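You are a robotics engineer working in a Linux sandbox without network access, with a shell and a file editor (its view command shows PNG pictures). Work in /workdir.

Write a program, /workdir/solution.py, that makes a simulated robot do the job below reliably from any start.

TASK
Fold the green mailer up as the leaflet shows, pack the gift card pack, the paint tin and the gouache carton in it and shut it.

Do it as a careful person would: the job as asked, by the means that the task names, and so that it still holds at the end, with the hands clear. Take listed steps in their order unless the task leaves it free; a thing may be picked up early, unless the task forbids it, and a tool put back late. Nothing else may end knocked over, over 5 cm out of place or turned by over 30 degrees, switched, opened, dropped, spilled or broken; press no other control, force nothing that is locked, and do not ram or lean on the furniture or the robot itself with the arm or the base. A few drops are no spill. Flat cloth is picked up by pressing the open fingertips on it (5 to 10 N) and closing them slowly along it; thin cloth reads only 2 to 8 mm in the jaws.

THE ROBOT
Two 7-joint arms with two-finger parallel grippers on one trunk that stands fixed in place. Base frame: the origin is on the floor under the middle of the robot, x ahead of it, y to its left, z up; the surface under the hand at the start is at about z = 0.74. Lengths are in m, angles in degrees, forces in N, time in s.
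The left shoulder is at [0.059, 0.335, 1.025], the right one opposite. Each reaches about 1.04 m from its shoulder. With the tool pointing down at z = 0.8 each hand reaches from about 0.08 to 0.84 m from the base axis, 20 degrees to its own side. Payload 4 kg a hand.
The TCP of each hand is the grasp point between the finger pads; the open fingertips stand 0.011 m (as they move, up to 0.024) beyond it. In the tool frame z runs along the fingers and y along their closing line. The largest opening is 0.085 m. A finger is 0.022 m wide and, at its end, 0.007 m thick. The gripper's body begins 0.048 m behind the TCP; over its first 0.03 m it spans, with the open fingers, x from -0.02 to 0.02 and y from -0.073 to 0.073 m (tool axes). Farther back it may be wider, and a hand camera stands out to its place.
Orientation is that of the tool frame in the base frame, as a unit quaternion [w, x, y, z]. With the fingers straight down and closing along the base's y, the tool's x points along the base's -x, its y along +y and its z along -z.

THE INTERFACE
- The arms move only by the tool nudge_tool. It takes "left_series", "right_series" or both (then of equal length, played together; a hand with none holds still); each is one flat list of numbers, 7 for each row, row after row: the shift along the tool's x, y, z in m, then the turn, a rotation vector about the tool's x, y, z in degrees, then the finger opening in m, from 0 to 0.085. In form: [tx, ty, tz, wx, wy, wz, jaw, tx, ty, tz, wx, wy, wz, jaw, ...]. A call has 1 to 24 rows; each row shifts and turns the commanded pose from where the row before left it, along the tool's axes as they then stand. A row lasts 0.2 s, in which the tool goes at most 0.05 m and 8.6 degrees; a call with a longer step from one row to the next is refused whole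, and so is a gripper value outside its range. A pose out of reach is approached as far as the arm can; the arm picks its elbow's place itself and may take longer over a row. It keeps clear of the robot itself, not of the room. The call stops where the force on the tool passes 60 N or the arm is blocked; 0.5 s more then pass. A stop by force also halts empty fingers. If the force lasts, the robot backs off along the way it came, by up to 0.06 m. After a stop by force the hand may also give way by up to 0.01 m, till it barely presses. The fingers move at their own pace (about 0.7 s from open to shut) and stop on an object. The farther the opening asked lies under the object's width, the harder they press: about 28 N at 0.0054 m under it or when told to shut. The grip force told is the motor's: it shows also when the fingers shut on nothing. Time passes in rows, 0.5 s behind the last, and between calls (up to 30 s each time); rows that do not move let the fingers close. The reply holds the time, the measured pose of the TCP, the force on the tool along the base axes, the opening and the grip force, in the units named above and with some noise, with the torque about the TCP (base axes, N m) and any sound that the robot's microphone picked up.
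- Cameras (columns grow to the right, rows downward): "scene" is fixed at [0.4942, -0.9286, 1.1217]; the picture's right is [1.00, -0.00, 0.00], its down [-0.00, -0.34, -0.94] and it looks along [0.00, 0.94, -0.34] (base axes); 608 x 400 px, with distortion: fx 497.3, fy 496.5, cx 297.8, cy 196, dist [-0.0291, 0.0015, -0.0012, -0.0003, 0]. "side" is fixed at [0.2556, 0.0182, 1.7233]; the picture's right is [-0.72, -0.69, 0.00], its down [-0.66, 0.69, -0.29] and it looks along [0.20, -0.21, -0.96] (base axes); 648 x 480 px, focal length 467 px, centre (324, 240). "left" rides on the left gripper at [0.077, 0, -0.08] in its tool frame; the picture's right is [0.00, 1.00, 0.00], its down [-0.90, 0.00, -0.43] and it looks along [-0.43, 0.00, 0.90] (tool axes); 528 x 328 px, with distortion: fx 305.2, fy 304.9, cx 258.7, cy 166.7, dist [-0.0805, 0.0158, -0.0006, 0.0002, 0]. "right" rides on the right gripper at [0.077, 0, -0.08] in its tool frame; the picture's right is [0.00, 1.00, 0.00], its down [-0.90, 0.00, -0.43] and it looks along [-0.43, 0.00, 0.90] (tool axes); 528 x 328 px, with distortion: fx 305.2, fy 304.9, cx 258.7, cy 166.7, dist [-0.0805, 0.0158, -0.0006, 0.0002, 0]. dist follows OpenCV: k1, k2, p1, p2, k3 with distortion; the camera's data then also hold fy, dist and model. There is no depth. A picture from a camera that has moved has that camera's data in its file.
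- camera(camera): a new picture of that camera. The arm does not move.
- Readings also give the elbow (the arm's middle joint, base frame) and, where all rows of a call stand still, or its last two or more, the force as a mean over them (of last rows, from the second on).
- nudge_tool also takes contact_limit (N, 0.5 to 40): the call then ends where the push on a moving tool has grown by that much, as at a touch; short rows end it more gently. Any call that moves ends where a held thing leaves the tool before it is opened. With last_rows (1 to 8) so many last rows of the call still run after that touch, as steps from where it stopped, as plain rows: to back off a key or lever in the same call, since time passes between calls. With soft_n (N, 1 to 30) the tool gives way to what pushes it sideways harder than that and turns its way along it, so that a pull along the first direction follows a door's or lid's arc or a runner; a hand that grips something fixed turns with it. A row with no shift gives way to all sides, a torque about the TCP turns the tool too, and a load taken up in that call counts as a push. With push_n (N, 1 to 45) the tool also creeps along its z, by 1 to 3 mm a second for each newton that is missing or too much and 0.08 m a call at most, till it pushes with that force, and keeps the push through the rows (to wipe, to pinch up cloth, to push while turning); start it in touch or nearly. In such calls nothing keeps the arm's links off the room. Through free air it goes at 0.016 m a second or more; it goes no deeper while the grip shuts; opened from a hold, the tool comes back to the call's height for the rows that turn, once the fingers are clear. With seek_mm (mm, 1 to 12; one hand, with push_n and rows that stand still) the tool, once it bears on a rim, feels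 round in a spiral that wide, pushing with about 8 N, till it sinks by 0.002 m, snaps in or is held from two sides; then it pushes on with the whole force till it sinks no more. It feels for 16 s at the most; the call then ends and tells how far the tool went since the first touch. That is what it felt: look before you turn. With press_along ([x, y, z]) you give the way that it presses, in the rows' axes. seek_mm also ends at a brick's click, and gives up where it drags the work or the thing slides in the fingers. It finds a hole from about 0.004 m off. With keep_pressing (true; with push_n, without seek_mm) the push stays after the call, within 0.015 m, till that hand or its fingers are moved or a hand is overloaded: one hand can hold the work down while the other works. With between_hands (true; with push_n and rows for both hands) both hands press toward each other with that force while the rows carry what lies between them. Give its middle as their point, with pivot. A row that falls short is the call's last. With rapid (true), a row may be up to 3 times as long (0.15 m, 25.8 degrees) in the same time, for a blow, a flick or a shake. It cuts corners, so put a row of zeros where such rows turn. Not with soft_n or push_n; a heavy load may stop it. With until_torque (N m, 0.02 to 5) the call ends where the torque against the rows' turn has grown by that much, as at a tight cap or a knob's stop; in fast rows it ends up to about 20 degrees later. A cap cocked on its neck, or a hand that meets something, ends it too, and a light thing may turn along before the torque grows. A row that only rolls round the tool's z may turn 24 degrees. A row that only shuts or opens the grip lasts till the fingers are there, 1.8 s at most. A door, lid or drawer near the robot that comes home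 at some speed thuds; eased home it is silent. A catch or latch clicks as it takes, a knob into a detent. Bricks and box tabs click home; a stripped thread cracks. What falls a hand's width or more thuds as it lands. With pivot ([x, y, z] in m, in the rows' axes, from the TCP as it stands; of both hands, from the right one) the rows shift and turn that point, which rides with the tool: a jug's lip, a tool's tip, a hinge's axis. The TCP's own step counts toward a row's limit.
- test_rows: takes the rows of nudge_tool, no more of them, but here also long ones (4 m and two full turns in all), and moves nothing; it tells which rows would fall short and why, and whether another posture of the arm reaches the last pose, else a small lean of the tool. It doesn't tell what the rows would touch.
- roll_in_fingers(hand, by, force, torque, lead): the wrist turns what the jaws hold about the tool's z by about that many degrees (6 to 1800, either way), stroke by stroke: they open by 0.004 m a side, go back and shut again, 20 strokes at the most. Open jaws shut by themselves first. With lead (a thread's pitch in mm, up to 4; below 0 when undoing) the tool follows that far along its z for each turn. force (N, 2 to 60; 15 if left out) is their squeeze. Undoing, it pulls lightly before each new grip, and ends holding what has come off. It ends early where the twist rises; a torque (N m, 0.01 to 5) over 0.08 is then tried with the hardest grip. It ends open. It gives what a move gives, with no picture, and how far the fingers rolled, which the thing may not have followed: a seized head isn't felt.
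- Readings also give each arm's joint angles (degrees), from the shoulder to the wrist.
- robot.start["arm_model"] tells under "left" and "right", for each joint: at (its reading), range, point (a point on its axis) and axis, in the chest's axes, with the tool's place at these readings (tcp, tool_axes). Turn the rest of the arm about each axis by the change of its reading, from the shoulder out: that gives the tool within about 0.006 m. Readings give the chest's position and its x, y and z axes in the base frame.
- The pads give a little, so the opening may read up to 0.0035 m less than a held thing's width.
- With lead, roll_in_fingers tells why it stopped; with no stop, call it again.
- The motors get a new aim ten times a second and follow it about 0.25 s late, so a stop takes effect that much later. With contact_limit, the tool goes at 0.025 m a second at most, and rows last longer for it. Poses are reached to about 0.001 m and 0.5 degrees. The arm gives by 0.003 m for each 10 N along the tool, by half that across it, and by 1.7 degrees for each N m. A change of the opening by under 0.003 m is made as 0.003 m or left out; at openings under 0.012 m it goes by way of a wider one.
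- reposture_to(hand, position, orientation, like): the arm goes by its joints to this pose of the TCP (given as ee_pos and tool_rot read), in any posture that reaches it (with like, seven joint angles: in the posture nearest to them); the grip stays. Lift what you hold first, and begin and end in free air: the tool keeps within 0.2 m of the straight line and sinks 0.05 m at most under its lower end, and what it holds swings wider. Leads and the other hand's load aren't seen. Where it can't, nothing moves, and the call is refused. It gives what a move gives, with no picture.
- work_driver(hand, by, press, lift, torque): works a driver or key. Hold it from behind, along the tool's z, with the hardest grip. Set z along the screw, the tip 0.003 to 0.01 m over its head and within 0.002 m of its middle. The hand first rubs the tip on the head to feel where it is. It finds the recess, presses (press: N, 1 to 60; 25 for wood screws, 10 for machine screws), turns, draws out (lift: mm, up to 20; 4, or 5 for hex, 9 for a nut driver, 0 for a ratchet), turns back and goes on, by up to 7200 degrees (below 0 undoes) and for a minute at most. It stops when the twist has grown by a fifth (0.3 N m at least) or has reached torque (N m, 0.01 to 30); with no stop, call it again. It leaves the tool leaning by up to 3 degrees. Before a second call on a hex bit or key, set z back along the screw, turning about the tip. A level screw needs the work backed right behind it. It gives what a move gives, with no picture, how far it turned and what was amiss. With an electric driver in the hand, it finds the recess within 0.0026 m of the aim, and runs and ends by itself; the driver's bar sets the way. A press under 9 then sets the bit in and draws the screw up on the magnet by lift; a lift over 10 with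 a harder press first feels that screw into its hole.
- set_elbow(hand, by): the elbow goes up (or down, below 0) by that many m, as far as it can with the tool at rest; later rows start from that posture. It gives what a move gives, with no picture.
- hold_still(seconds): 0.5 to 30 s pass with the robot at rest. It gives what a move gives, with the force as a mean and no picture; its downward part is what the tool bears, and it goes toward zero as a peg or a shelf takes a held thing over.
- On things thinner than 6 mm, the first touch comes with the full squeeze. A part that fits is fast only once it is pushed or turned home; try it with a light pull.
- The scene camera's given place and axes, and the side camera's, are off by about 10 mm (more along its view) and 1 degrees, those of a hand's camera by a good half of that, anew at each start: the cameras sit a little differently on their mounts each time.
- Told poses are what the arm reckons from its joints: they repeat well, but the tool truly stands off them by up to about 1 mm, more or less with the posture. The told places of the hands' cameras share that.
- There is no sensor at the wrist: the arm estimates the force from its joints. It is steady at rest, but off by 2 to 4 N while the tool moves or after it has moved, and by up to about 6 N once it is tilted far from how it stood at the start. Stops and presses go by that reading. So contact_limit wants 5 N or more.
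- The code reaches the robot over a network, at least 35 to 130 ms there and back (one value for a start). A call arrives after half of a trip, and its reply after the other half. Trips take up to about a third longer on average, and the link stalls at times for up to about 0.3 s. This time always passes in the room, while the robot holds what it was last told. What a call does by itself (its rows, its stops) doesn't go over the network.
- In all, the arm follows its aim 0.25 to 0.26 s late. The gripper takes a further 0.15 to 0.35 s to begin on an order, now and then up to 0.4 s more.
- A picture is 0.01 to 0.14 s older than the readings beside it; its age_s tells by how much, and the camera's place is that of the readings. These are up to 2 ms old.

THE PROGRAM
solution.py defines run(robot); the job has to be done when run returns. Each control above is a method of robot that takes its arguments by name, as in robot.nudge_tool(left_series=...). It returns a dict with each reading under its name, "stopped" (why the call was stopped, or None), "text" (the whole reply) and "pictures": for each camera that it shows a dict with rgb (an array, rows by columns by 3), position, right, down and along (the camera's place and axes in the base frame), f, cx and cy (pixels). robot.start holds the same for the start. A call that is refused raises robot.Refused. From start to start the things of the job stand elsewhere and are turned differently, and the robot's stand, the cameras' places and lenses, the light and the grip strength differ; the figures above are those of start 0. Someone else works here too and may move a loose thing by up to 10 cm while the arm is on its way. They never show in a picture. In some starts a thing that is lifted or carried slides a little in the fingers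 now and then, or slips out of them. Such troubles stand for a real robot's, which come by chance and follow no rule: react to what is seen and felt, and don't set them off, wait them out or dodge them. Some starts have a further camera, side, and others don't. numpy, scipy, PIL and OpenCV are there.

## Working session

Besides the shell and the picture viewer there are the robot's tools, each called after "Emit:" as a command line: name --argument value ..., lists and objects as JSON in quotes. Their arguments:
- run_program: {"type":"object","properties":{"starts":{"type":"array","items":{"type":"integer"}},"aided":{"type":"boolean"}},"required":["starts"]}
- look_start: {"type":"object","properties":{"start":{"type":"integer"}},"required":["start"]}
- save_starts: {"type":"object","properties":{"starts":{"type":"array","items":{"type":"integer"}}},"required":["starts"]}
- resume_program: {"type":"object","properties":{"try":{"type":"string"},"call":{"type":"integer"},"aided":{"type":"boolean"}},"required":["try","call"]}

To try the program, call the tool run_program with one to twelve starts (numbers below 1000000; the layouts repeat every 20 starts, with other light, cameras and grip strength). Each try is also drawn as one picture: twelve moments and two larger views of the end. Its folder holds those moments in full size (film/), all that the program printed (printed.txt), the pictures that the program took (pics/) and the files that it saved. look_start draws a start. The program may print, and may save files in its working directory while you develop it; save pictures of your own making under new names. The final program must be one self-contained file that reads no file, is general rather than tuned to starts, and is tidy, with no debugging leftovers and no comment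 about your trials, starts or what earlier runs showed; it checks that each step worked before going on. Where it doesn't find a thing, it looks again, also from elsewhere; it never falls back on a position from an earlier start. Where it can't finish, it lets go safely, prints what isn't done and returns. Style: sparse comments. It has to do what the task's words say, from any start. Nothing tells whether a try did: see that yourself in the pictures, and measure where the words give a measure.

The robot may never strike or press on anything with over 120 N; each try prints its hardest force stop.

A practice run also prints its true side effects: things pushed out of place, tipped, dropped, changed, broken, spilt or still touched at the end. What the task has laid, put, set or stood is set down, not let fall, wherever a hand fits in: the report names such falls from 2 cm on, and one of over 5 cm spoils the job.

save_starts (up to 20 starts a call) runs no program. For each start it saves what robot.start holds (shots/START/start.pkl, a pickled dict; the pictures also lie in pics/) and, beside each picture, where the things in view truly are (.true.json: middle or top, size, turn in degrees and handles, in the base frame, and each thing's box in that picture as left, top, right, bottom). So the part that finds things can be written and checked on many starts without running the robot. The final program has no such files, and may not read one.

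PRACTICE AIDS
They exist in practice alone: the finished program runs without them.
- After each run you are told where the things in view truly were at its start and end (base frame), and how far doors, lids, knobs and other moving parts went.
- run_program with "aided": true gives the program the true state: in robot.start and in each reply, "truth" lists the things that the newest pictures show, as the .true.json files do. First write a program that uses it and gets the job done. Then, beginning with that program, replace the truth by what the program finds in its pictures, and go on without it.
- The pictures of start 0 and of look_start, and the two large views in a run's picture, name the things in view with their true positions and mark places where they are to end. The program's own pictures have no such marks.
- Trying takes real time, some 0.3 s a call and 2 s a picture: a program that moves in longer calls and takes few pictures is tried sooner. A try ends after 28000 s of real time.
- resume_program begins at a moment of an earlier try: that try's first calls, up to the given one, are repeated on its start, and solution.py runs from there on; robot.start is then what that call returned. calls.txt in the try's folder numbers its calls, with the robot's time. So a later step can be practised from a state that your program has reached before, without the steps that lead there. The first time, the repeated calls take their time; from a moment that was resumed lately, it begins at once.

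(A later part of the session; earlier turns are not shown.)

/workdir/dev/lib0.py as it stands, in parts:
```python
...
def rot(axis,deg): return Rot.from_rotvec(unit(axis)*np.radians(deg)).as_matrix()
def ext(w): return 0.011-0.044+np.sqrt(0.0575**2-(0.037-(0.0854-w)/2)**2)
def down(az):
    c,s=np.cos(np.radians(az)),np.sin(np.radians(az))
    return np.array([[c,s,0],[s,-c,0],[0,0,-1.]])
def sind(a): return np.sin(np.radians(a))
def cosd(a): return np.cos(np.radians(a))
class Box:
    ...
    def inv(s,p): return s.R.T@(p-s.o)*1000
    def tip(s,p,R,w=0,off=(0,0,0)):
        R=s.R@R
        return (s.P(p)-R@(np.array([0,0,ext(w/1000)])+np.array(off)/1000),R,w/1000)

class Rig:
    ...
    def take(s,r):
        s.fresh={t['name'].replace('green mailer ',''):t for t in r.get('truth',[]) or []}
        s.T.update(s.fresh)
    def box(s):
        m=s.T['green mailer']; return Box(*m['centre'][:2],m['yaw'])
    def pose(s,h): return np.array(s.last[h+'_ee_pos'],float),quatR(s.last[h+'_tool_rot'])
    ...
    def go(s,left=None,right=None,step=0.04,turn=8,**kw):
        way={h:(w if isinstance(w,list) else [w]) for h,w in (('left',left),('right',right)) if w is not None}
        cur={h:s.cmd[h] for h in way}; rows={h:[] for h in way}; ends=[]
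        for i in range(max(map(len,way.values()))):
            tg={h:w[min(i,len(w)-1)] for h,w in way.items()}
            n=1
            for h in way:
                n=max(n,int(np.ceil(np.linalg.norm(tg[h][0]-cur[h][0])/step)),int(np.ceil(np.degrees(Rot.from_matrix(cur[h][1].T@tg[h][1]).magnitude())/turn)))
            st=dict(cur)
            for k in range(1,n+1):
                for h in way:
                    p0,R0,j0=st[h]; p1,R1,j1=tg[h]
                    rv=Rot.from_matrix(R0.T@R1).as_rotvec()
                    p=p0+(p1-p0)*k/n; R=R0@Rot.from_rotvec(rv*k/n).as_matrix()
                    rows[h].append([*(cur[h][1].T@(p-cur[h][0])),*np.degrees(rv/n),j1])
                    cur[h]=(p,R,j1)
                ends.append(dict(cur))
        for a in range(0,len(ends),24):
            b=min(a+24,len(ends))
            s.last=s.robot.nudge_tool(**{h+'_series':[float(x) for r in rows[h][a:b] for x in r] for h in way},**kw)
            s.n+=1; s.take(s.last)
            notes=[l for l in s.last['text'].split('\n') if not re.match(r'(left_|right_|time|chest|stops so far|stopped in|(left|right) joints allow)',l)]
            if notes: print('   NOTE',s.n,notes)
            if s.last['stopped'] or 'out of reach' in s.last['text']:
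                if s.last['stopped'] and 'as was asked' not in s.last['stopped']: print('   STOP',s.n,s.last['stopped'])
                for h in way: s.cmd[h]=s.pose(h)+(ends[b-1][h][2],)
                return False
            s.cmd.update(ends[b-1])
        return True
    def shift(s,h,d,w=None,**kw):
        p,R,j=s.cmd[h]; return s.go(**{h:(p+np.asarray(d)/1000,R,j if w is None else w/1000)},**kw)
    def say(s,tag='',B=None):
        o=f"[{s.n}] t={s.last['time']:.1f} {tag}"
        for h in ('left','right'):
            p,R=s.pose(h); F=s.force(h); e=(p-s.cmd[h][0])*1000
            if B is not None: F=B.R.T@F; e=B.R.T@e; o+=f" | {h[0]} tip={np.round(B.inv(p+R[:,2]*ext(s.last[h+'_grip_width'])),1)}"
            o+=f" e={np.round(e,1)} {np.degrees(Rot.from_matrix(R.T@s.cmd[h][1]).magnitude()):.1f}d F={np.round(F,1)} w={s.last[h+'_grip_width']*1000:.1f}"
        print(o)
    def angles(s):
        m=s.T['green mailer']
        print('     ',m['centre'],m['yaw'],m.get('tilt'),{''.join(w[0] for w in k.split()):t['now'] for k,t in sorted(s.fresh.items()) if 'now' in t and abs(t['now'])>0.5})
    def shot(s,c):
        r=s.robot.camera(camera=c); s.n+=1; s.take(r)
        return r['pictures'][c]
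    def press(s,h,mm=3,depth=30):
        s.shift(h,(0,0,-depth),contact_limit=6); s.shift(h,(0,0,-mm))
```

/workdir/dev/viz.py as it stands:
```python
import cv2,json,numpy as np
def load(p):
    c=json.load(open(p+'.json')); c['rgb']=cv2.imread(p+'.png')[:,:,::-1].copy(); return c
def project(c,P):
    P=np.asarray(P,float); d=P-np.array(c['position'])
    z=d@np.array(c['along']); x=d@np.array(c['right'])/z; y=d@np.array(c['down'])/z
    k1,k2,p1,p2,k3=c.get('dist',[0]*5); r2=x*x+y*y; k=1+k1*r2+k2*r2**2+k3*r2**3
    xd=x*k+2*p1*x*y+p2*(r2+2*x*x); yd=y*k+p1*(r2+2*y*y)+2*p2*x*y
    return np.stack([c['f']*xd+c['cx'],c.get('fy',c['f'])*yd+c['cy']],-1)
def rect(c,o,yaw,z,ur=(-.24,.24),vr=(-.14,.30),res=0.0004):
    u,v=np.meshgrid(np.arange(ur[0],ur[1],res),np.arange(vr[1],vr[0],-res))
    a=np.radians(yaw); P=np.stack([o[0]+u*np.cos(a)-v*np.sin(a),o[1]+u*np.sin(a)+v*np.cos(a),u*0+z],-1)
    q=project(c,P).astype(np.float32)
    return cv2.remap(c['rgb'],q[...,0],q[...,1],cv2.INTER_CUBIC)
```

View /workdir/v/a.png

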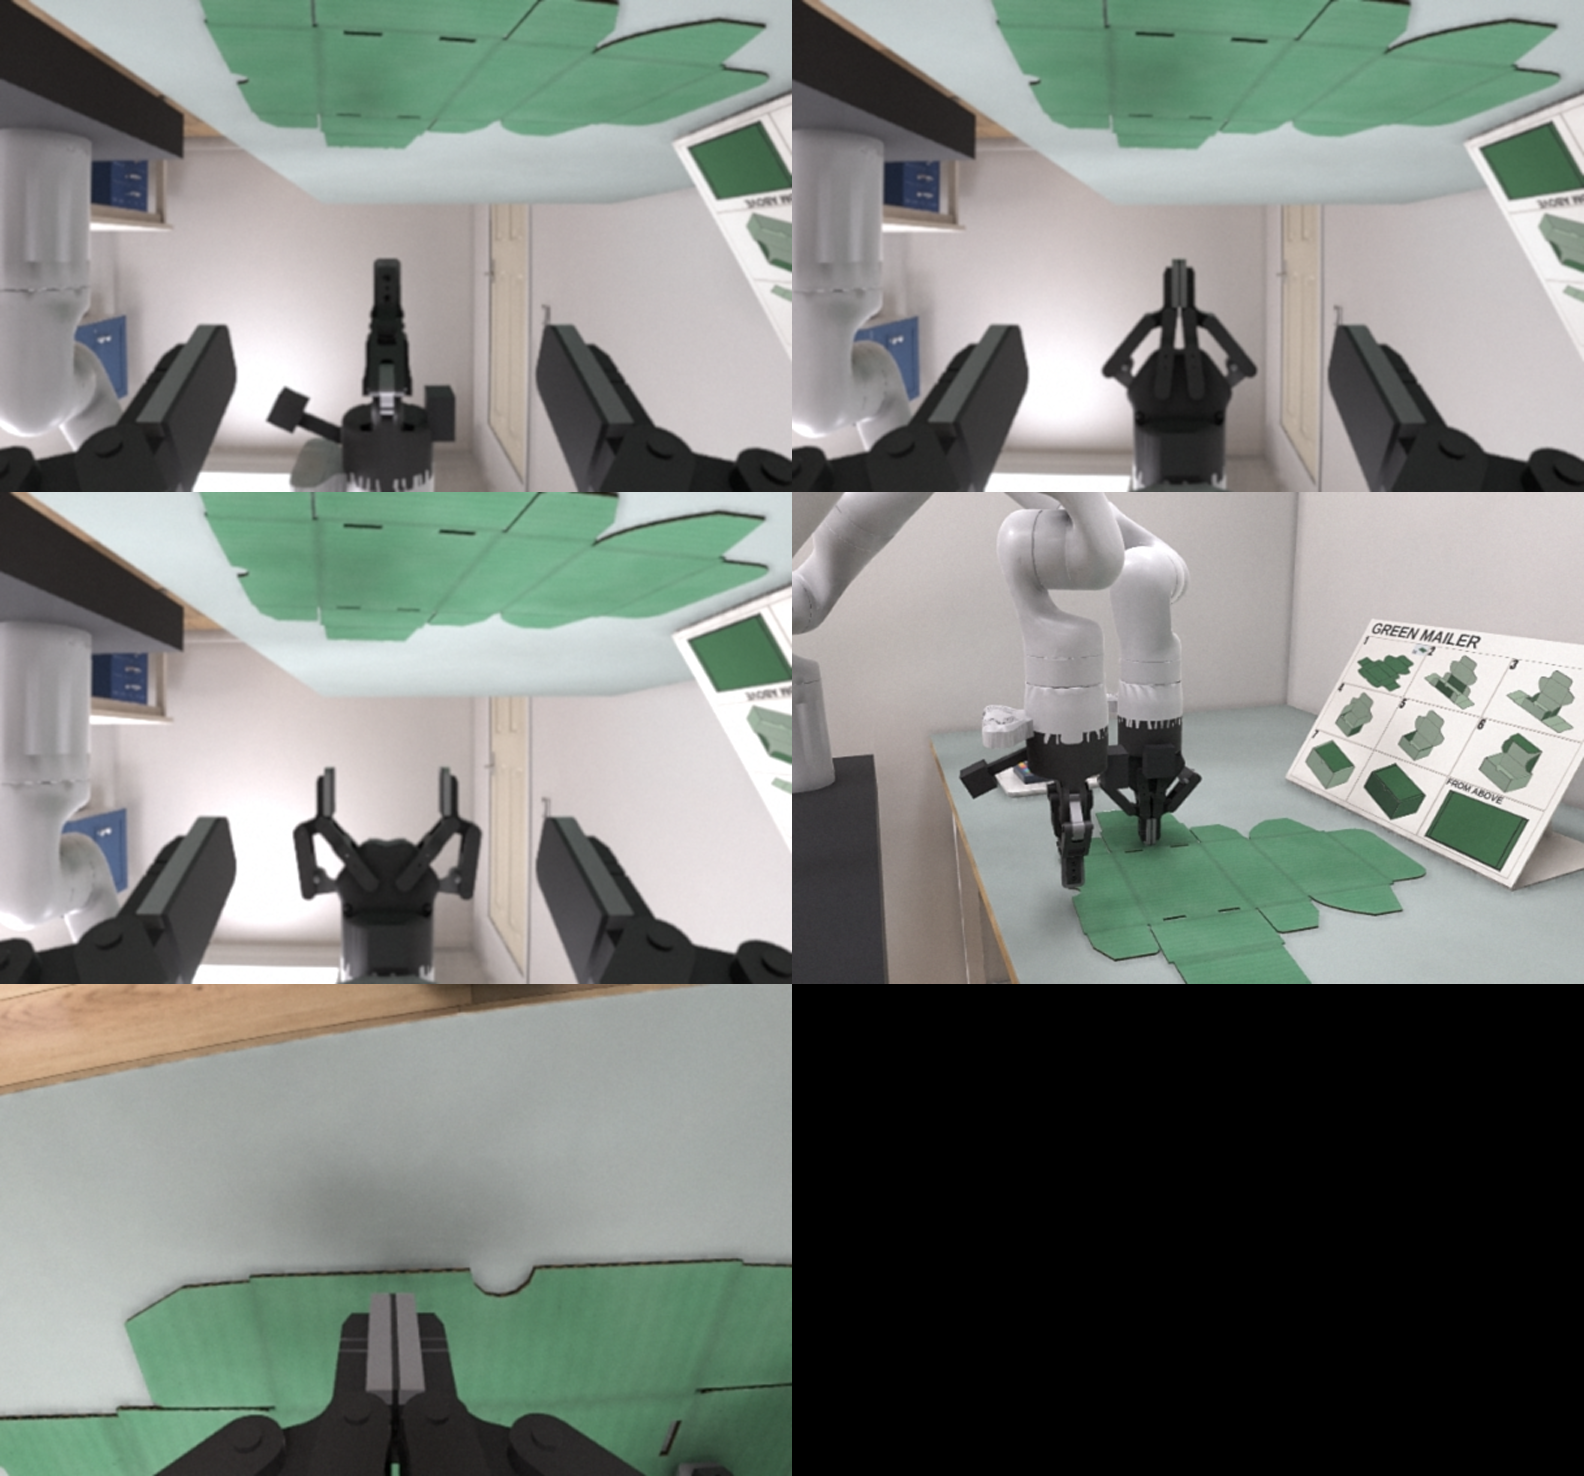

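```bash
cd /workdir; python3 - <<'E'
import sys; sys.path.insert(0,'dev')
from viz import *
out=[]
for n in (7,9,11):
    c=load(f'runs/003_start4/pics/{n:03d}_left')
    a,b=np.meshgrid(np.arange(-.11,.11,.0004),np.arange(.2,-.04,-.0004))
    P=np.stack([0.45+a,a*0-0.2,0.9+b],-1)
    q=project(c,P).astype(np.float32)
    im=cv2.remap(c['rgb'],q[...,0],q[...,1],cv2.INTER_CUBIC)[:,:,::-1]
    im=(255*(im/255.)**0.6).astype(np.uint8)
    for u in range(-100,101,20):
        x=int((u+110)/0.4); cv2.putText(im,str(u),(x-12,595),0,0.35,(0,0,255))
        for v in range(-20,200,20):
            y=int((200-v)/0.4); cv2.circle(im,(x,y),1,(0,0,255),-1); cv2.putText(im,str(v),(0,y+4),0,0.35,(0,0,255))
    out.append(im)
cv2.imwrite('v/a.png',np.hstack(out))
E
```

```text
(no output)
```

View /workdir/v/a.png

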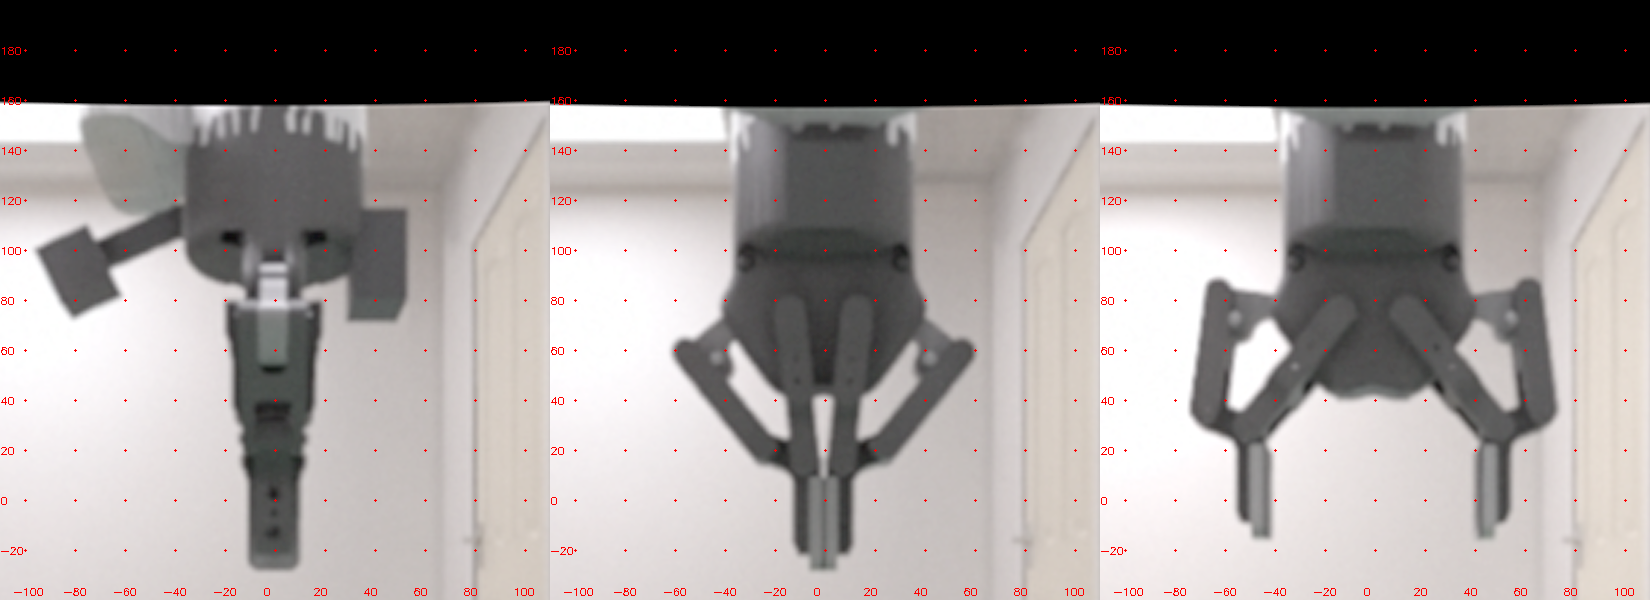

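```bash
cd /workdir; python3 - <<'E'
s=open('dev/lib0.py').read()
s=s.replace("""        cur={h:s.cmd[h] for h in way}; rows""","""        moving=list(way)
        for h in s.cmd: way.setdefault(h,[s.cmd[h]])
        cur={h:s.cmd[h] for h in way}; rows""")
s=s.replace("""                for h in way: s.cmd[h]=s.pose(h)+(ends[b-1][h][2],)
""","""                for h in (moving if 'as was asked' in (s.last['stopped'] or '') else way): s.cmd[h]=s.pose(h)+(ends[b-1][h][2],)
""")
s=s.replace("""    def press(s""","""    def tipof(s,h,B): return B.inv(s.cmd[h][0]+s.cmd[h][1][:,2]*ext(s.cmd[h][2]))
    def press(s""")
open('dev/lib0.py','w').write(s)
E
cat > dev/e2.py <<'E'
def run(robot):
    g=Rig(robot); B=g.box()
    g.go(left=B.tip((-120,0,120),down(270)),right=B.tip((40,-135,40),down(-90))); g.say()
    g.go(left=B.tip((-120,0,20),down(270))); g.say('',B)
    g.press('left',7); g.say('held',B)
    g.go(right=B.tip((40,-135,10),down(-90))); g.say('',B); g.press('right',-0.5); g.say('table',B)
    g.shift('right',B.R@[0,15,0],contact_limit=5,step=0.002); g.say('edge',B)
    g.shift('right',B.R@[0,1,0]); g.say('edge+1',B)
    p0=g.tipof('right',B)
    for a in (4,8,14,20,30):
        g.go(right=B.tip(p0+[0,63*(1-cosd(a)),63*sind(a)],down(-90))); g.say(f'a={a}',B); g.angles()
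    g.shot('scene'); g.angles(); g.shot('right'); g.angles()
    for v in (-100,-85,-65,-50,-35):
        g.go(right=B.tip((40,v,32),down(-90)),step=0.01); g.say(f'v={v}',B); g.angles()
        g.go(right=B.tip((40,-135,32),down(-90)),step=0.02); g.say(f'back',B); g.angles()
    robot.hold_still(seconds=10); g.shot('right'); g.angles()
E
cat dev/lib0.py dev/e2.py > solution.py
```

```text
(no output)
```

Emit:
run_program --starts '[4]' --aided true

```text
start 4: the program ran to its end; ended at 44 s after 28 calls; force stops 0; side effects: mailer left side is still touched; picture: runs/004_start4/film.png
truly, at the start (base frame, m): green mailer middle [0.453, -0.18, 0.741], turned -98.0 degrees; gift card pack middle [0.484, 0.228, 0.752], turned -92.0 degrees; green mailer inside top [0.457, -0.181, 0.743], turned -98.0 degrees; paint tin middle [0.394, 0.227, 0.752], turned -87.0 degrees; gouache carton middle [0.567, 0.228, 0.753], turned -88.0 degrees; green mailer back wall middle [0.538, -0.192, 0.741], turned to -0.0 degrees (shut 90.0, open 0.0); green mailer left back ear middle [0.551, -0.084, 0.741], turned to 0.0 degrees (shut 90.0, open 0.0); goods tray middle [0.479, 0.228, 0.745], turned -90.0 degrees; green mailer left outer wall middle [0.469, -0.061, 0.741], turned to -0.0 degrees (shut 90.0, open 0.0); green mailer lid middle [0.621, -0.203, 0.741], turned to -0.0 degrees (shut 90.0, open 0.0); green mailer left lid wing middle [0.635, -0.104, 0.741], turned to 0.0 degrees (shut 90.0, open 0.0); green mailer left wall top middle [0.474, -0.027, 0.741], turned to 0.0 degrees (shut 90.0, open 0.0); green mailer right back ear middle [0.522, -0.299, 0.741], turned to 0.0 degrees (shut 90.0, open 0.0); green mailer front wall middle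 [0.369, -0.169, 0.741], turned to 0.0 degrees (shut 90.0, open 0.0); green mailer left inner wall middle [0.479, 0.007, 0.741], turned to 0.0 degrees (shut 90.0, open 0.0); green mailer left front ear middle [0.385, -0.061, 0.741], turned to -0.0 degrees (shut 90.0, open 0.0)
truly, at the end (base frame, m): green mailer middle [0.461, -0.181, 0.741], turned -95.0 degrees; gift card pack middle [0.484, 0.228, 0.752], turned -92.0 degrees; green mailer inside top [0.465, -0.182, 0.743], turned -95.0 degrees; paint tin middle [0.394, 0.227, 0.752], turned -87.0 degrees; gouache carton middle [0.567, 0.228, 0.753], turned -88.0 degrees; green mailer left outer wall middle [0.471, -0.062, 0.741], turned to -0.0 degrees (shut 90.0, open 0.0); green mailer left wall top middle [0.473, -0.027, 0.741], turned to 0.1 degrees (shut 90.0, open 0.0); green mailer left inner wall middle [0.476, 0.007, 0.742], turned to -0.0 degrees (shut 90.0, open 0.0); green mailer front wall middle [0.376, -0.174, 0.742], turned to 0.1 degrees (shut 90.0, open 0.0); green mailer left front ear middle [0.386, -0.066, 0.742], turned to 0.0 degrees (shut 90.0, open 0.0); green mailer left back ear middle [0.553, -0.08, 0.742], turned to 0.0 degrees (shut 90.0, open 0.0); green mailer right front ear middle [0.368, -0.283, 0.742], turned to 0.0 degrees (shut 90.0, open 0.0); green mailer back wall middle [0.546, -0.188, 0.741], turned to -0.0 degrees (shut 90.0, open 0.0); green mailer left lid wing middle [0.638, -0.095, 0.742], turned to 0.0 degrees (shut 90.0, open 0.0); green mailer right outer wall middle [0.451, -0.301, 0.741], turned to -0.0 degrees (shut 90.0, open 0.0); green mailer right wall top middle [0.448, -0.336, 0.741], turned to 0.0 degrees (shut 90.0, open 0.0)
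truly, parts that move: green mailer back wall turns from 90 (shut) to 0 (open) degrees: -0 at the start, -0 to -0 on the way, -0 at the end; green mailer left back ear turns from 90 (shut) to 0 (open) degrees: 0 at the start, 0 to 0 on the way, 0 at the end; green mailer left outer wall turns from 90 (shut) to 0 (open) degrees: -0 at the start, -0 to -0 on the way, -0 at the end; green mailer lid turns from 90 (shut) to 0 (open) degrees: -0 at the start, -0 to -0 on the way, -0 at the end; green mailer left lid wing turns from 90 (shut) to 0 (open) degrees: 0 at the start, 0 to 0 on the way, 0 at the end; green mailer left wall top turns from 90 (shut) to 0 (open) degrees: 0 at the start, 0 to 0.1 on the way, 0.1 at the end; green mailer right back ear turns from 90 (shut) to 0 (open) degrees: 0 at the start, 0 to 0 on the way, 0 at the end; green mailer front wall turns from 90 (shut) to 0 (open) degrees: 0 at the start, 0 to 0.1 on the way, 0.1 at the end
    [0.461, -0.181, 0.741] -95.0 0 {}
[14] t=17.8 a=30 | l tip=[-119.4    0.2    2.3] e=[1.4 0.2 7.1] 0.2d F=[-0.1  2.   3.4] w=0.0 | r tip=[  40.2 -110.6   31.3] e=[-0.6  0.6 -0.3] 0.4d F=[ 0.  -0.9  0.2] w=0.0
      [0.461, -0.181, 0.741] -95.0 0 {}
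      [0.461, -0.181, 0.741] -95.0 0 {}
      [0.461, -0.181, 0.741] -95.0 0 {}
[17] t=18.8 v=-100 | l tip=[-119.4    0.2    2.3] e=[1.4 0.2 7.1] 0.2d F=[-0.2  1.9  3.6] w=0.0 | r tip=[ 39.8 -98.5  31.8] e=[-0.3  1.7 -0.2] 0.5d F=[ 0.2 -1.3 -0.1] w=0.0
      [0.461, -0.181, 0.741] -95.0 0 {}
[18] t=19.8 back | l tip=[-119.4    0.1    2.3] e=[1.4 0.1 7.1] 0.2d F=[-0.2  1.8  4.1] w=0.0 | r tip=[  40.1 -134.3   32.4] e=[0.2 0.7 0.4] 0.2d F=[-0.8  0.7  1.1] w=0.0
      [0.461, -0.181, 0.741] -95.0 0 {}
[19] t=21.3 v=-85 | l tip=[-119.4    0.1    2.3] e=[1.4 0.1 7.1] 0.2d F=[0.1 1.7 3.7] w=0.0 | r tip=[ 39.9 -83.6  32.1] e=[0.  1.5 0.1] 0.4d F=[-0.8  1.4  1.5] w=0.0
      [0.461, -0.181, 0.741] -95.0 0 {}
[20] t=22.5 back | l tip=[-119.4    0.     2.3] e=[ 1.4 -0.   7.1] 0.2d F=[-0.1  1.5  4.2] w=0.0 | r tip=[  39.5 -134.4   32.4] e=[-0.4  0.6  0.4] 0.3d F=[-1.7 -0.7  0.7] w=0.0
      [0.461, -0.181, 0.741] -95.0 0 {}
[21] t=24.4 v=-65 | l tip=[-119.4    0.     2.3] e=[ 1.4 -0.   7.1] 0.2d F=[-0.   1.5  3.8] w=0.0 | r tip=[ 40.2 -63.9  31.9] e=[ 0.3  1.2 -0.1] 0.3d F=[ 0.4  0.3 -0.7] w=0.0
      [0.461, -0.181, 0.741] -95.0 0 {}
[22] t=25.8 back | l tip=[-119.4    0.     2.2] e=[ 1.4 -0.   7. ] 0.2d F=[-0.   1.6  3.7] w=0.0 | r tip=[  39.8 -134.2   32.2] e=[-0.1  0.7  0.2] 0.3d F=[ 0.7 -0.3  1.1] w=0.0
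      [0.461, -0.181, 0.741] -95.0 0 {}
[23] t=28.1 v=-50 | l tip=[-119.4    0.     2.2] e=[ 1.4 -0.   7. ] 0.2d F=[0.  1.4 4. ] w=0.0 | r tip=[ 39.6 -49.2  32.5] e=[-0.3  0.9  0.5] 0.4d F=[0.3 0.9 0.2] w=0.0
      [0.461, -0.181, 0.741] -95.0 0 {}
[24] t=29.7 back | l tip=[-119.4    0.     2.2] e=[ 1.4 -0.   7. ] 0.2d F=[-0.   1.6  3.4] w=0.0 | r tip=[  40.  -134.4   32. ] e=[ 0.1  0.6 -0. ] 0.3d F=[-0.8  0.2  1.1] w=0.0
      [0.461, -0.181, 0.741] -95.0 0 {}
[25] t=32.2 v=-35 | l tip=[-119.4    0.     2.3] e=[ 1.4 -0.   7.1] 0.2d F=[0.1 1.3 3.7] w=0.0 | r tip=[ 39.3 -34.4  32.2] e=[-0.5  0.7  0.2] 0.4d F=[ 0.5  0.6 -0.9] w=0.0
      [0.461, -0.181, 0.741] -95.0 0 {}
[26] t=33.8 back | l tip=[-119.4    0.     2.2] e=[ 1.4 -0.   7. ] 0.2d F=[0.2 1.5 3.4] w=0.0 | r tip=[  40.  -134.5   32.4] e=[0.1 0.5 0.4] 0.3d F=[ 0.1  0.2 -0.7] w=0.0
      [0.461, -0.181, 0.741] -95.0 0 {}
      [0.461, -0.181, 0.741] -95.0 0 {}
```

```bash
cd /workdir; cat $(ls -d runs/* | tail -1)/printed.txt | head -24
```

```text
[1] t=3.1  e=[0.2 0.7 1.2] 0.3d F=[-0.4 -0.1  0.2] w=0.0 e=[ 0.8 -0.1  0.1] 0.4d F=[ 0.7 -0.8  0.2] w=0.0
[2] t=5.0  | l tip=[-121.5   -0.3   20.7] e=[-1.4 -0.3  0.7] 0.3d F=[1.8 0.2 0.3] w=0.0 | r tip=[  40.2 -134.4   40. ] e=[ 0.1  0.7 -0. ] 0.4d F=[ 1.2  1.1 -0.1] w=0.0
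[4] t=7.5 held | l tip=[-120.5    0.2    2. ] e=[0.2 0.1 6.8] 0.3d F=[-2.5 -2.4 12. ] w=0.0 | r tip=[  40.1 -134.6   40.1] e=[0.  0.5 0.1] 0.4d F=[ 0.8  0.2 -0.2] w=0.0
[5] t=8.2  | l tip=[-120.6    0.2    2. ] e=[0.2 0.1 6.8] 0.2d F=[-2.5 -2.3 12.1] w=0.0 | r tip=[  40.6 -135.4    9.6] e=[ 0.5 -0.3 -0.4] 0.4d F=[0.  0.6 2.4] w=0.0
[7] t=11.1 table | l tip=[-119.9    0.1    2.3] e=[0.9 0.  7.1] 0.1d F=[-0.8  1.3  3.1] w=0.0 | r tip=[  40.9 -134.7   -0.1] e=[ 0.3  0.8 -0.2] 0.0d F=[-0.  -1.4  0.6] w=0.0
[8] t=13.3 edge | l tip=[-119.4    0.3    2.3] e=[1.4 0.3 7.1] 0.2d F=[-0.4  2.   3.3] w=0.0 | r tip=[  40.3 -119.1   -0. ] e=[-0.4  1.5 -0.1] 0.1d F=[ 1.  -1.7  2.5] w=0.0
[9] t=14.0 edge+1 | l tip=[-119.4    0.3    2.3] e=[1.4 0.3 7.1] 0.2d F=[-0.3  2.   3.3] w=0.0 | r tip=[  40.6 -118.5    0.2] e=[-0.1  1.2  0.1] 0.1d F=[ 0.9 -1.5  0.4] w=0.0
[10] t=14.8 a=4 | l tip=[-119.4    0.2    2.3] e=[1.4 0.2 7.1] 0.2d F=[-0.2  2.   3.4] w=0.0 | r tip=[  40.3 -118.1    4.5] e=[-0.4  1.4  0. ] 0.3d F=[-0.3  1.1  1.1] w=0.0
      [0.461, -0.181, 0.742] -95.0 0 {}
[11] t=15.5 a=8 | l tip=[-119.4    0.2    2.3] e=[1.4 0.2 7.1] 0.2d F=[-0.2  2.   3.4] w=0.0 | r tip=[  40.6 -117.8    9.1] e=[-0.1  1.3  0.2] 0.3d F=[-1.1 -0.2  0.9] w=0.0
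      [0.461, -0.181, 0.742] -95.0 0 {}
[12] t=16.3 a=14 | l tip=[-119.4    0.2    2.3] e=[1.4 0.2 7.1] 0.2d F=[-0.1  1.9  3.3] w=0.0 | r tip=[  40.4 -116.6   15.3] e=[-0.3  1.2 -0. ] 0.4d F=[-0.1  1.2 -1. ] w=0.0
      [0.461, -0.181, 0.741] -95.0 0 {}
[13] t=17.0 a=20 | l tip=[-119.4    0.2    2.3] e=[1.4 0.2 7.1] 0.2d F=[-0.2  2.   3.5] w=0.0 | r tip=[  40.7 -114.5   21.9] e=[-0.   1.3  0.3] 0.4d F=[-1.4  1.1  0.3] w=0.0
      [0.461, -0.181, 0.741] -95.0 0 {}
[14] t=17.8 a=30 | l tip=[-119.4    0.2    2.3] e=[1.4 0.2 7.1] 0.2d F=[-0.1  2.   3.4] w=0.0 | r tip=[  40.2 -110.6   31.3] e=[-0.6  0.6 -0.3] 0.4d F=[ 0.  -0.9  0.2] w=0.0
      [0.461, -0.181, 0.741] -95.0 0 {}
      [0.461, -0.181, 0.741] -95.0 0 {}
      [0.461, -0.181, 0.741] -95.0 0 {}
[17] t=18.8 v=-100 | l tip=[-119.4    0.2    2.3] e=[1.4 0.2 7.1] 0.2d F=[-0.2  1.9  3.6] w=0.0 | r tip=[ 39.8 -98.5  31.8] e=[-0.3  1.7 -0.2] 0.5d F=[ 0.2 -1.3 -0.1] w=0.0
      [0.461, -0.181, 0.741] -95.0 0 {}
[18] t=19.8 back | l tip=[-119.4    0.1    2.3] e=[1.4 0.1 7.1] 0.2d F=[-0.2  1.8  4.1] w=0.0 | r tip=[  40.1 -134.3   32.4] e=[0.2 0.7 0.4] 0.2d F=[-0.8  0.7  1.1] w=0.0
      [0.461, -0.181, 0.741] -95.0 0 {}
[19] t=21.3 v=-85 | l tip=[-119.4    0.1    2.3] e=[1.4 0.1 7.1] 0.2d F=[0.1 1.7 3.7] w=0.0 | r tip=[ 39.9 -83.6  32.1] e=[0.  1.5 0.1] 0.4d F=[-0.8  1.4  1.5] w=0.0
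```

```bash
cd /workdir; python3 - <<'E'
s=open('dev/lib0.py').read()
s=s.replace("""        for h in s.cmd: way.setdefault(h,[s.cmd[h]])
""","")
s=s.replace("""    def press(s""","""    def hold(s,h,n=15,rows=6,**kw):
        s.last=s.robot.nudge_tool(**{h+'_series':[0,0,0,0,0,0,s.cmd[h][2]]*rows},push_n=n,keep_pressing=True,**kw); s.n+=1; s.take(s.last)
        s.cmd[h]=s.pose(h)+(s.cmd[h][2],)
    def press(s""")
open('dev/lib0.py','w').write(s)
s=open('dev/e2.py').read()
s=s.replace("g.go(left=B.tip((-120,0,20),down(270))); g.say('',B)","g.go(left=B.tip((-120,0,6),down(270))); g.say('',B)")
s=s.replace("g.press('left',7); g.say('held',B)","g.hold('left',20); g.say('held',B); print(g.last['text'].split('chest axes')[1])")
open('dev/e2.py','w').write(s)
E
cat dev/lib0.py dev/e2.py > solution.py
```

```text
(no output)
```

Emit:
run_program --starts '[4]' --aided true

```text
start 4: the program ran to its end; ended at 42 s after 27 calls; force stops 0; side effects: mailer left side is still touched; picture: runs/005_start4/film.png
truly, at the start (base frame, m): green mailer middle [0.453, -0.18, 0.741], turned -98.0 degrees; gift card pack middle [0.484, 0.228, 0.752], turned -92.0 degrees; green mailer inside top [0.457, -0.181, 0.743], turned -98.0 degrees; paint tin middle [0.394, 0.227, 0.752], turned -87.0 degrees; gouache carton middle [0.567, 0.228, 0.753], turned -88.0 degrees; green mailer back wall middle [0.538, -0.192, 0.741], turned to -0.0 degrees (shut 90.0, open 0.0); green mailer left back ear middle [0.551, -0.084, 0.741], turned to 0.0 degrees (shut 90.0, open 0.0); goods tray middle [0.479, 0.228, 0.745], turned -90.0 degrees; green mailer left outer wall middle [0.469, -0.061, 0.741], turned to -0.0 degrees (shut 90.0, open 0.0); green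 mailer lid middle [0.621, -0.203, 0.741], turned to -0.0 degrees (shut 90.0, open 0.0); green mailer left lid wing middle [0.635, -0.104, 0.741], turned to 0.0 degrees (shut 90.0, open 0.0); green mailer left wall top middle [0.474, -0.027, 0.741], turned to 0.0 degrees (shut 90.0, open 0.0); green mailer right back ear middle [0.522, -0.299, 0.741], turned to 0.0 degrees (shut 90.0, open 0.0); green mailer front wall middle [0.369, -0.169, 0.741], turned to 0.0 degrees (shut 90.0, open 0.0); green mailer left inner wall middle [0.479, 0.007, 0.741], turned to 0.0 degrees (shut 90.0, open 0.0); green mailer left front ear middle [0.385, -0.061, 0.741], turned to -0.0 degrees (shut 90.0, open 0.0)
truly, at the end (base frame, m): green mailer middle [0.46, -0.183, 0.742], turned -96.0 degrees; gift card pack middle [0.484, 0.228, 0.752], turned -92.0 degrees; green mailer inside top [0.464, -0.183, 0.743], turned -96.0 degrees; paint tin middle [0.394, 0.227, 0.752], turned -87.0 degrees; gouache carton middle [0.567, 0.228, 0.753], turned -88.0 degrees; green mailer left outer wall middle [0.472, -0.064, 0.741], turned to -0.0 degrees (shut 90.0, open 0.0); green mailer left wall top middle [0.476, -0.029, 0.741], turned to 0.2 degrees (shut 90.0, open 0.0); green mailer left inner wall middle [0.479, 0.005, 0.742], turned to -0.0 degrees (shut 90.0, open 0.0); green mailer front wall middle [0.375, -0.174, 0.742], turned to 1.0 degrees (shut 90.0, open 0.0); green mailer left front ear middle [0.387, -0.066, 0.743], turned to 1.3 degrees (shut 90.0, open 0.0); green mailer left back ear middle [0.555, -0.083, 0.742], turned to 1.4 degrees (shut 90.0, open 0.0); green mailer right front ear middle [0.366, -0.283, 0.742], turned to -0.0 degrees (shut 90.0, open 0.0); green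 mailer back wall middle [0.545, -0.192, 0.742], turned to -0.0 degrees (shut 90.0, open 0.0); green mailer left lid wing middle [0.639, -0.1, 0.742], turned to 1.3 degrees (shut 90.0, open 0.0); green mailer right outer wall middle [0.448, -0.302, 0.742], turned to 0.0 degrees (shut 90.0, open 0.0); green mailer right wall top middle [0.445, -0.337, 0.742], turned to -0.0 degrees (shut 90.0, open 0.0)
truly, parts that move: green mailer back wall turns from 90 (shut) to 0 (open) degrees: -0 at the start, -0.1 to -0 on the way, -0 at the end; green mailer left back ear turns from 90 (shut) to 0 (open) degrees: 0 at the start, 0 to 1.4 on the way, 1.4 at the end; green mailer left outer wall turns from 90 (shut) to 0 (open) degrees: -0 at the start, -0 to 1.2 on the way, -0 at the end; green mailer lid turns from 90 (shut) to 0 (open) degrees: -0 at the start, -0 to -0 on the way, -0 at the end; green mailer left lid wing turns from 90 (shut) to 0 (open) degrees: 0 at the start, 0 to 1.3 on the way, 1.3 at the end; green mailer left wall top turns from 90 (shut) to 0 (open) degrees: 0 at the start, 0 to 0.2 on the way, 0.2 at the end; green mailer right back ear turns from 90 (shut) to 0 (open) degrees: 0 at the start, 0 to 0 on the way, -0 at the end; green mailer front wall turns from 90 (shut) to 0 (open) degrees: 0 at the start, 0 to 2.8 on the way, 1 at the end
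d F=[ 1.  -1.2 -0.3] w=0.0
      [0.46, -0.183, 0.742] -96.0 0 {'fw': 1.0, 'lbe': 1.4, 'lfe': 1.3, 'llw': 1.3}
[17] t=17.0 back | l tip=[-117.7    3.     1.8] e=[ 2.1  2.6 -0.1] 0.6d F=[-0.9 -0.4 20.3] w=0.0 | r tip=[  40.4 -133.6   32.3] e=[0.4 1.2 0.3] 0.4d F=[-1.5  1.3  0.7] w=0.0
      [0.46, -0.183, 0.742] -96.0 0 {'fw': 1.0, 'lbe': 1.4, 'lfe': 1.3, 'llw': 1.3}
[18] t=18.5 v=-85 | l tip=[-117.7    3.     1.8] e=[ 2.1  2.6 -0.1] 0.6d F=[-0.8 -0.4 20.4] w=0.0 | r tip=[ 39.8 -84.   31.9] e=[-0.1  0.9 -0.1] 0.2d F=[-2.  -0.1 -0.6] w=0.0
      [0.46, -0.183, 0.742] -96.0 0 {'fw': 1.0, 'lbe': 1.4, 'lfe': 1.3, 'llw': 1.3}
[19] t=19.7 back | l tip=[-117.7    3.     1.8] e=[ 2.1  2.6 -0.1] 0.6d F=[-0.7 -0.3 20.1] w=0.0 | r tip=[  39.9 -134.    32.5] e=[-0.   0.9  0.5] 0.4d F=[-0.7 -0.7  1.6] w=0.0
      [0.46, -0.183, 0.742] -96.0 0 {'fw': 1.0, 'lbe': 1.4, 'lfe': 1.3, 'llw': 1.3}
[20] t=21.6 v=-65 | l tip=[-117.7    3.     1.8] e=[ 2.1  2.6 -0.1] 0.6d F=[-0.6 -0.3 20.1] w=0.0 | r tip=[ 40.5 -63.7  31.9] e=[ 0.6  1.2 -0.1] 0.3d F=[-1.7 -0.4  1. ] w=0.0
      [0.46, -0.183, 0.742] -96.0 0 {'fw': 1.0, 'lbe': 1.4, 'lfe': 1.3, 'llw': 1.3}
[21] t=23.0 back | l tip=[-117.7    3.     1.8] e=[ 2.1  2.6 -0.1] 0.6d F=[-0.7 -0.3 20.3] w=0.0 | r tip=[  40.1 -133.8   32.4] e=[0.1 1.1 0.4] 0.4d F=[-1.  -0.1 -0.2] w=0.0
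      [0.46, -0.183, 0.742] -96.0 0 {'fw': 1.0, 'lbe': 1.4, 'lfe': 1.3, 'llw': 1.3}
[22] t=25.3 v=-50 | l tip=[-117.7    3.     1.8] e=[ 2.1  2.6 -0.1] 0.6d F=[-0.8 -0.4 20.4] w=0.0 | r tip=[ 39.8 -49.1  32.3] e=[-0.2  0.8  0.3] 0.3d F=[0.6 0.3 0.1] w=0.0
      [0.46, -0.183, 0.742] -96.0 0 {'fw': 1.0, 'lbe': 1.4, 'lfe': 1.3}
[23] t=26.9 back | l tip=[-117.7    3.     1.8] e=[ 2.1  2.6 -0.1] 0.6d F=[-0.7 -0.2 20.3] w=0.0 | r tip=[  39.7 -134.4   32.7] e=[-0.3  0.4  0.7] 0.5d F=[0.2 1.  1.3] w=0.0
      [0.46, -0.183, 0.742] -96.0 0 {'fw': 1.0, 'lbe': 1.4, 'lfe': 1.3, 'llw': 1.3}
[24] t=29.4 v=-35 | l tip=[-117.7    3.     1.8] e=[ 2.1  2.6 -0.1] 0.6d F=[-0.7 -0.4 20.3] w=0.0 | r tip=[ 39.4 -34.3  31.5] e=[-0.5  0.6 -0.5] 0.3d F=[ 0.3 -0.1  1.3] w=0.0
      [0.46, -0.183, 0.742] -96.0 0 {'fw': 1.0, 'lbe': 1.4, 'lfe': 1.3}
[25] t=31.1 back | l tip=[-117.7    3.     1.8] e=[ 2.1  2.6 -0.1] 0.6d F=[-0.6 -0.3 20. ] w=0.0 | r tip=[  39.7 -134.    32.2] e=[-0.3  0.8  0.2] 0.4d F=[-0.7  1.2  0.5] w=0.0
      [0.46, -0.183, 0.742] -96.0 0 {'fw': 1.0, 'lbe': 1.4, 'lfe': 1.3, 'llw': 1.3}
      [0.46, -0.183, 0.742] -96.0 0 {'fw': 1.0, 'lbe': 1.4, 'lfe': 1.3, 'llw': 1.3}
```

```bash
cd /workdir; cat $(ls -d runs/* | tail -1)/printed.txt | head -22
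```

```text
[1] t=2.6  e=[-0.3  0.8 -0.1] 0.1d F=[0.  0.4 0.1] w=0.0 e=[-0.2  0.1 -0.4] 0.2d F=[ 0.6 -0.5  1.6] w=0.0
[2] t=3.8  | l tip=[-120.2   -0.1    6.4] e=[-0.2 -0.1  0.4] 0.2d F=[1.  0.1 0.5] w=0.0 | r tip=[  39.7 -135.    39.8] e=[-0.3  0.  -0.2] 0.2d F=[0.8 0.4 1.3] w=0.0
[3] t=5.5 held | l tip=[-120.     0.2    1.9] e=[0. 0. 0.] 0.0d F=[-3.4 -5.6 19.9] w=0.0 | r tip=[  39.7 -135.2   39.9] e=[-0.4 -0.2 -0.1] 0.2d F=[0.8 0.4 1.3] w=0.0
: [[1.0, 0.0, 0.0004], [0.0, 1.0, -0.0002], [-0.0004, 0.0002, 1.0]]
[4] t=6.2  | l tip=[-120.     0.2    1.9] e=[0. 0. 0.] 0.0d F=[-3.4 -5.5 19.8] w=0.0 | r tip=[  40.2 -135.9    9.7] e=[ 0.1 -0.8 -0.3] 0.3d F=[-2.4 -1.1  2.2] w=0.0
[6] t=8.3 table | l tip=[-119.9    0.2    1.9] e=[0.1 0.  0. ] 0.0d F=[-3.4 -5.5 19.9] w=0.0 | r tip=[  40.1 -134.7   -0.2] e=[-0.7  1.3 -0.5] 0.0d F=[ 0.8 -1.2 -0.1] w=0.0
[7] t=10.5 edge | l tip=[-118.6    2.3    2. ] e=[1.2 2.  0.1] 0.5d F=[-1.5 -1.5 19.2] w=0.0 | r tip=[  41.8 -122.    -0.1] e=[ 0.9 -0.8 -0.4] 0.4d F=[ 2.3 -3.1  0.6] w=0.0
[8] t=11.2 edge+1 | l tip=[-118.4    2.5    2. ] e=[1.4 2.2 0.1] 0.5d F=[-1.1 -1.1 19.1] w=0.0 | r tip=[  41.1 -121.2   -0. ] e=[ 0.3 -1.  -0.3] 0.4d F=[ 2.2 -3.8  0.5] w=0.0
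[9] t=12.0 a=4 | l tip=[-118.3    2.8    1.9] e=[1.6 2.4 0. ] 0.6d F=[-1.  -0.8 19. ] w=0.0 | r tip=[  41.5 -120.     3.7] e=[ 0.6 -0.2 -1. ] 0.1d F=[-0.1 -3.6  0.7] w=0.0
      [0.46, -0.183, 0.742] -96.0 1 {'fw': 1.9, 'lbe': 0.6, 'low': 0.6}
[10] t=12.7 a=8 | l tip=[-118.1    2.9    2. ] e=[1.7 2.6 0.1] 0.7d F=[-0.6 -0.4 18.4] w=0.0 | r tip=[  41.2 -119.1    8.3] e=[ 0.4  0.3 -0.8] 0.1d F=[ 1.  -2.2 -1.9] w=0.0
      [0.46, -0.183, 0.743] -96.0 1 {'fw': 2.8, 'lbe': 1.4, 'lfe': 1.3, 'llw': 1.3, 'low': 1.2}
[11] t=13.5 a=14 | l tip=[-117.7    3.     1.9] e=[2.1 2.6 0. ] 0.6d F=[-0.6 -0.5 18.7] w=0.0 | r tip=[  40.7 -116.8   15.6] e=[0.  1.2 0.1] 0.4d F=[-0.5  1.   0.5] w=0.0
      [0.46, -0.183, 0.742] -96.0 0 {'fw': 1.0, 'lbe': 1.4, 'lfe': 1.3, 'llw': 1.3}
[12] t=14.2 a=20 | l tip=[-117.7    3.     1.9] e=[2.1 2.6 0. ] 0.6d F=[-0.5 -0.4 18.5] w=0.0 | r tip=[  40.9 -114.6   22.3] e=[0.1 1.5 0.5] 0.3d F=[-1.5 -0.2  0.1] w=0.0
      [0.46, -0.183, 0.742] -96.0 0 {'fw': 1.0, 'lbe': 1.4, 'lfe': 1.3, 'llw': 1.3}
[13] t=15.0 a=30 | l tip=[-117.7    3.     1.9] e=[2.1 2.6 0. ] 0.6d F=[-0.7 -0.6 18.9] w=0.0 | r tip=[  40.6 -110.2   32.2] e=[-0.1  1.2  0.4] 0.4d F=[-1.5  1.3 -0.1] w=0.0
      [0.46, -0.183, 0.742] -96.0 0 {'fw': 1.0, 'lbe': 1.4, 'lfe': 1.3, 'llw': 1.3}
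      [0.46, -0.183, 0.742] -96.0 0 {'fw': 1.0, 'lbe': 1.4, 'lfe': 1.3, 'llw': 1.3}
      [0.46, -0.183, 0.742] -96.0 0 {'fw': 1.0, 'lbe': 1.4, 'lfe': 1.3, 'llw': 1.3}
[16] t=16.0 v=-100 | l tip=[-117.7    3.     1.9] e=[2.1 2.6 0. ] 0.6d F=[-0.6 -0.5 18.9] w=0.0 | r tip=[ 40.1 -98.9  32.1] e=[0.2 1.  0.1] 0.3d F=[ 1.  -1.2 -0.3] w=0.0
      [0.46, -0.183, 0.742] -96.0 0 {'fw': 1.0, 'lbe': 1.4, 'lfe': 1.3, 'llw': 1.3}
```

```bash
cd /workdir; cat > dev/e2.py <<'E'
def run(robot):
    g=Rig(robot); B=g.box()
    H=rot(X,-25)@down(90+360)
    g.go(left=B.tip((-150,0,200),down(270),70),right=B.tip((30,-135,40),down(-90))); g.say()
    g.go(left=B.tip((-150,0,200),down(360),70)); g.say()
    g.go(left=B.tip((-100,0,100),down(450),70)); g.say()
    g.go(left=B.tip((10,0,12),H,70)); g.say('',B)
    g.hold('left',20); g.say('held',B)
    g.go(right=B.tip((30,-135,10),down(-90))); g.say('',B); g.press('right',-0.5); g.say('table',B)
    g.shift('right',B.R@[0,15,0],contact_limit=5,step=0.002); g.say('edge',B)
    g.shift('right',B.R@[0,1,0]); g.say('edge+1',B)
    p0=g.tipof('right',B)
    for a in (4,8,14,20,30):
        g.go(right=B.tip(p0+[0,63*(1-cosd(a)),63*sind(a)],down(-90))); g.say(f'a={a}',B); g.angles()
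    g.shot('scene'); g.angles(); g.shot('right'); g.angles()
    for v in (-100,-85,-65,-50,-35):
        g.go(right=B.tip((30,v,25),down(-90)),step=0.01); g.say(f'v={v}',B); g.angles()
        g.go(right=B.tip((30,-135,25),down(-90)),step=0.02); g.angles()
    robot.hold_still(seconds=10); g.shot('right'); g.angles()
E
cat dev/lib0.py dev/e2.py > solution.py
cat > last.sh <<'E'
#!/bin/bash
d=$(ls -d /workdir/runs/* | tail -1); echo $d; cat $d/printed.txt
E
chmod +x last.sh
```

```text
(no output)
```

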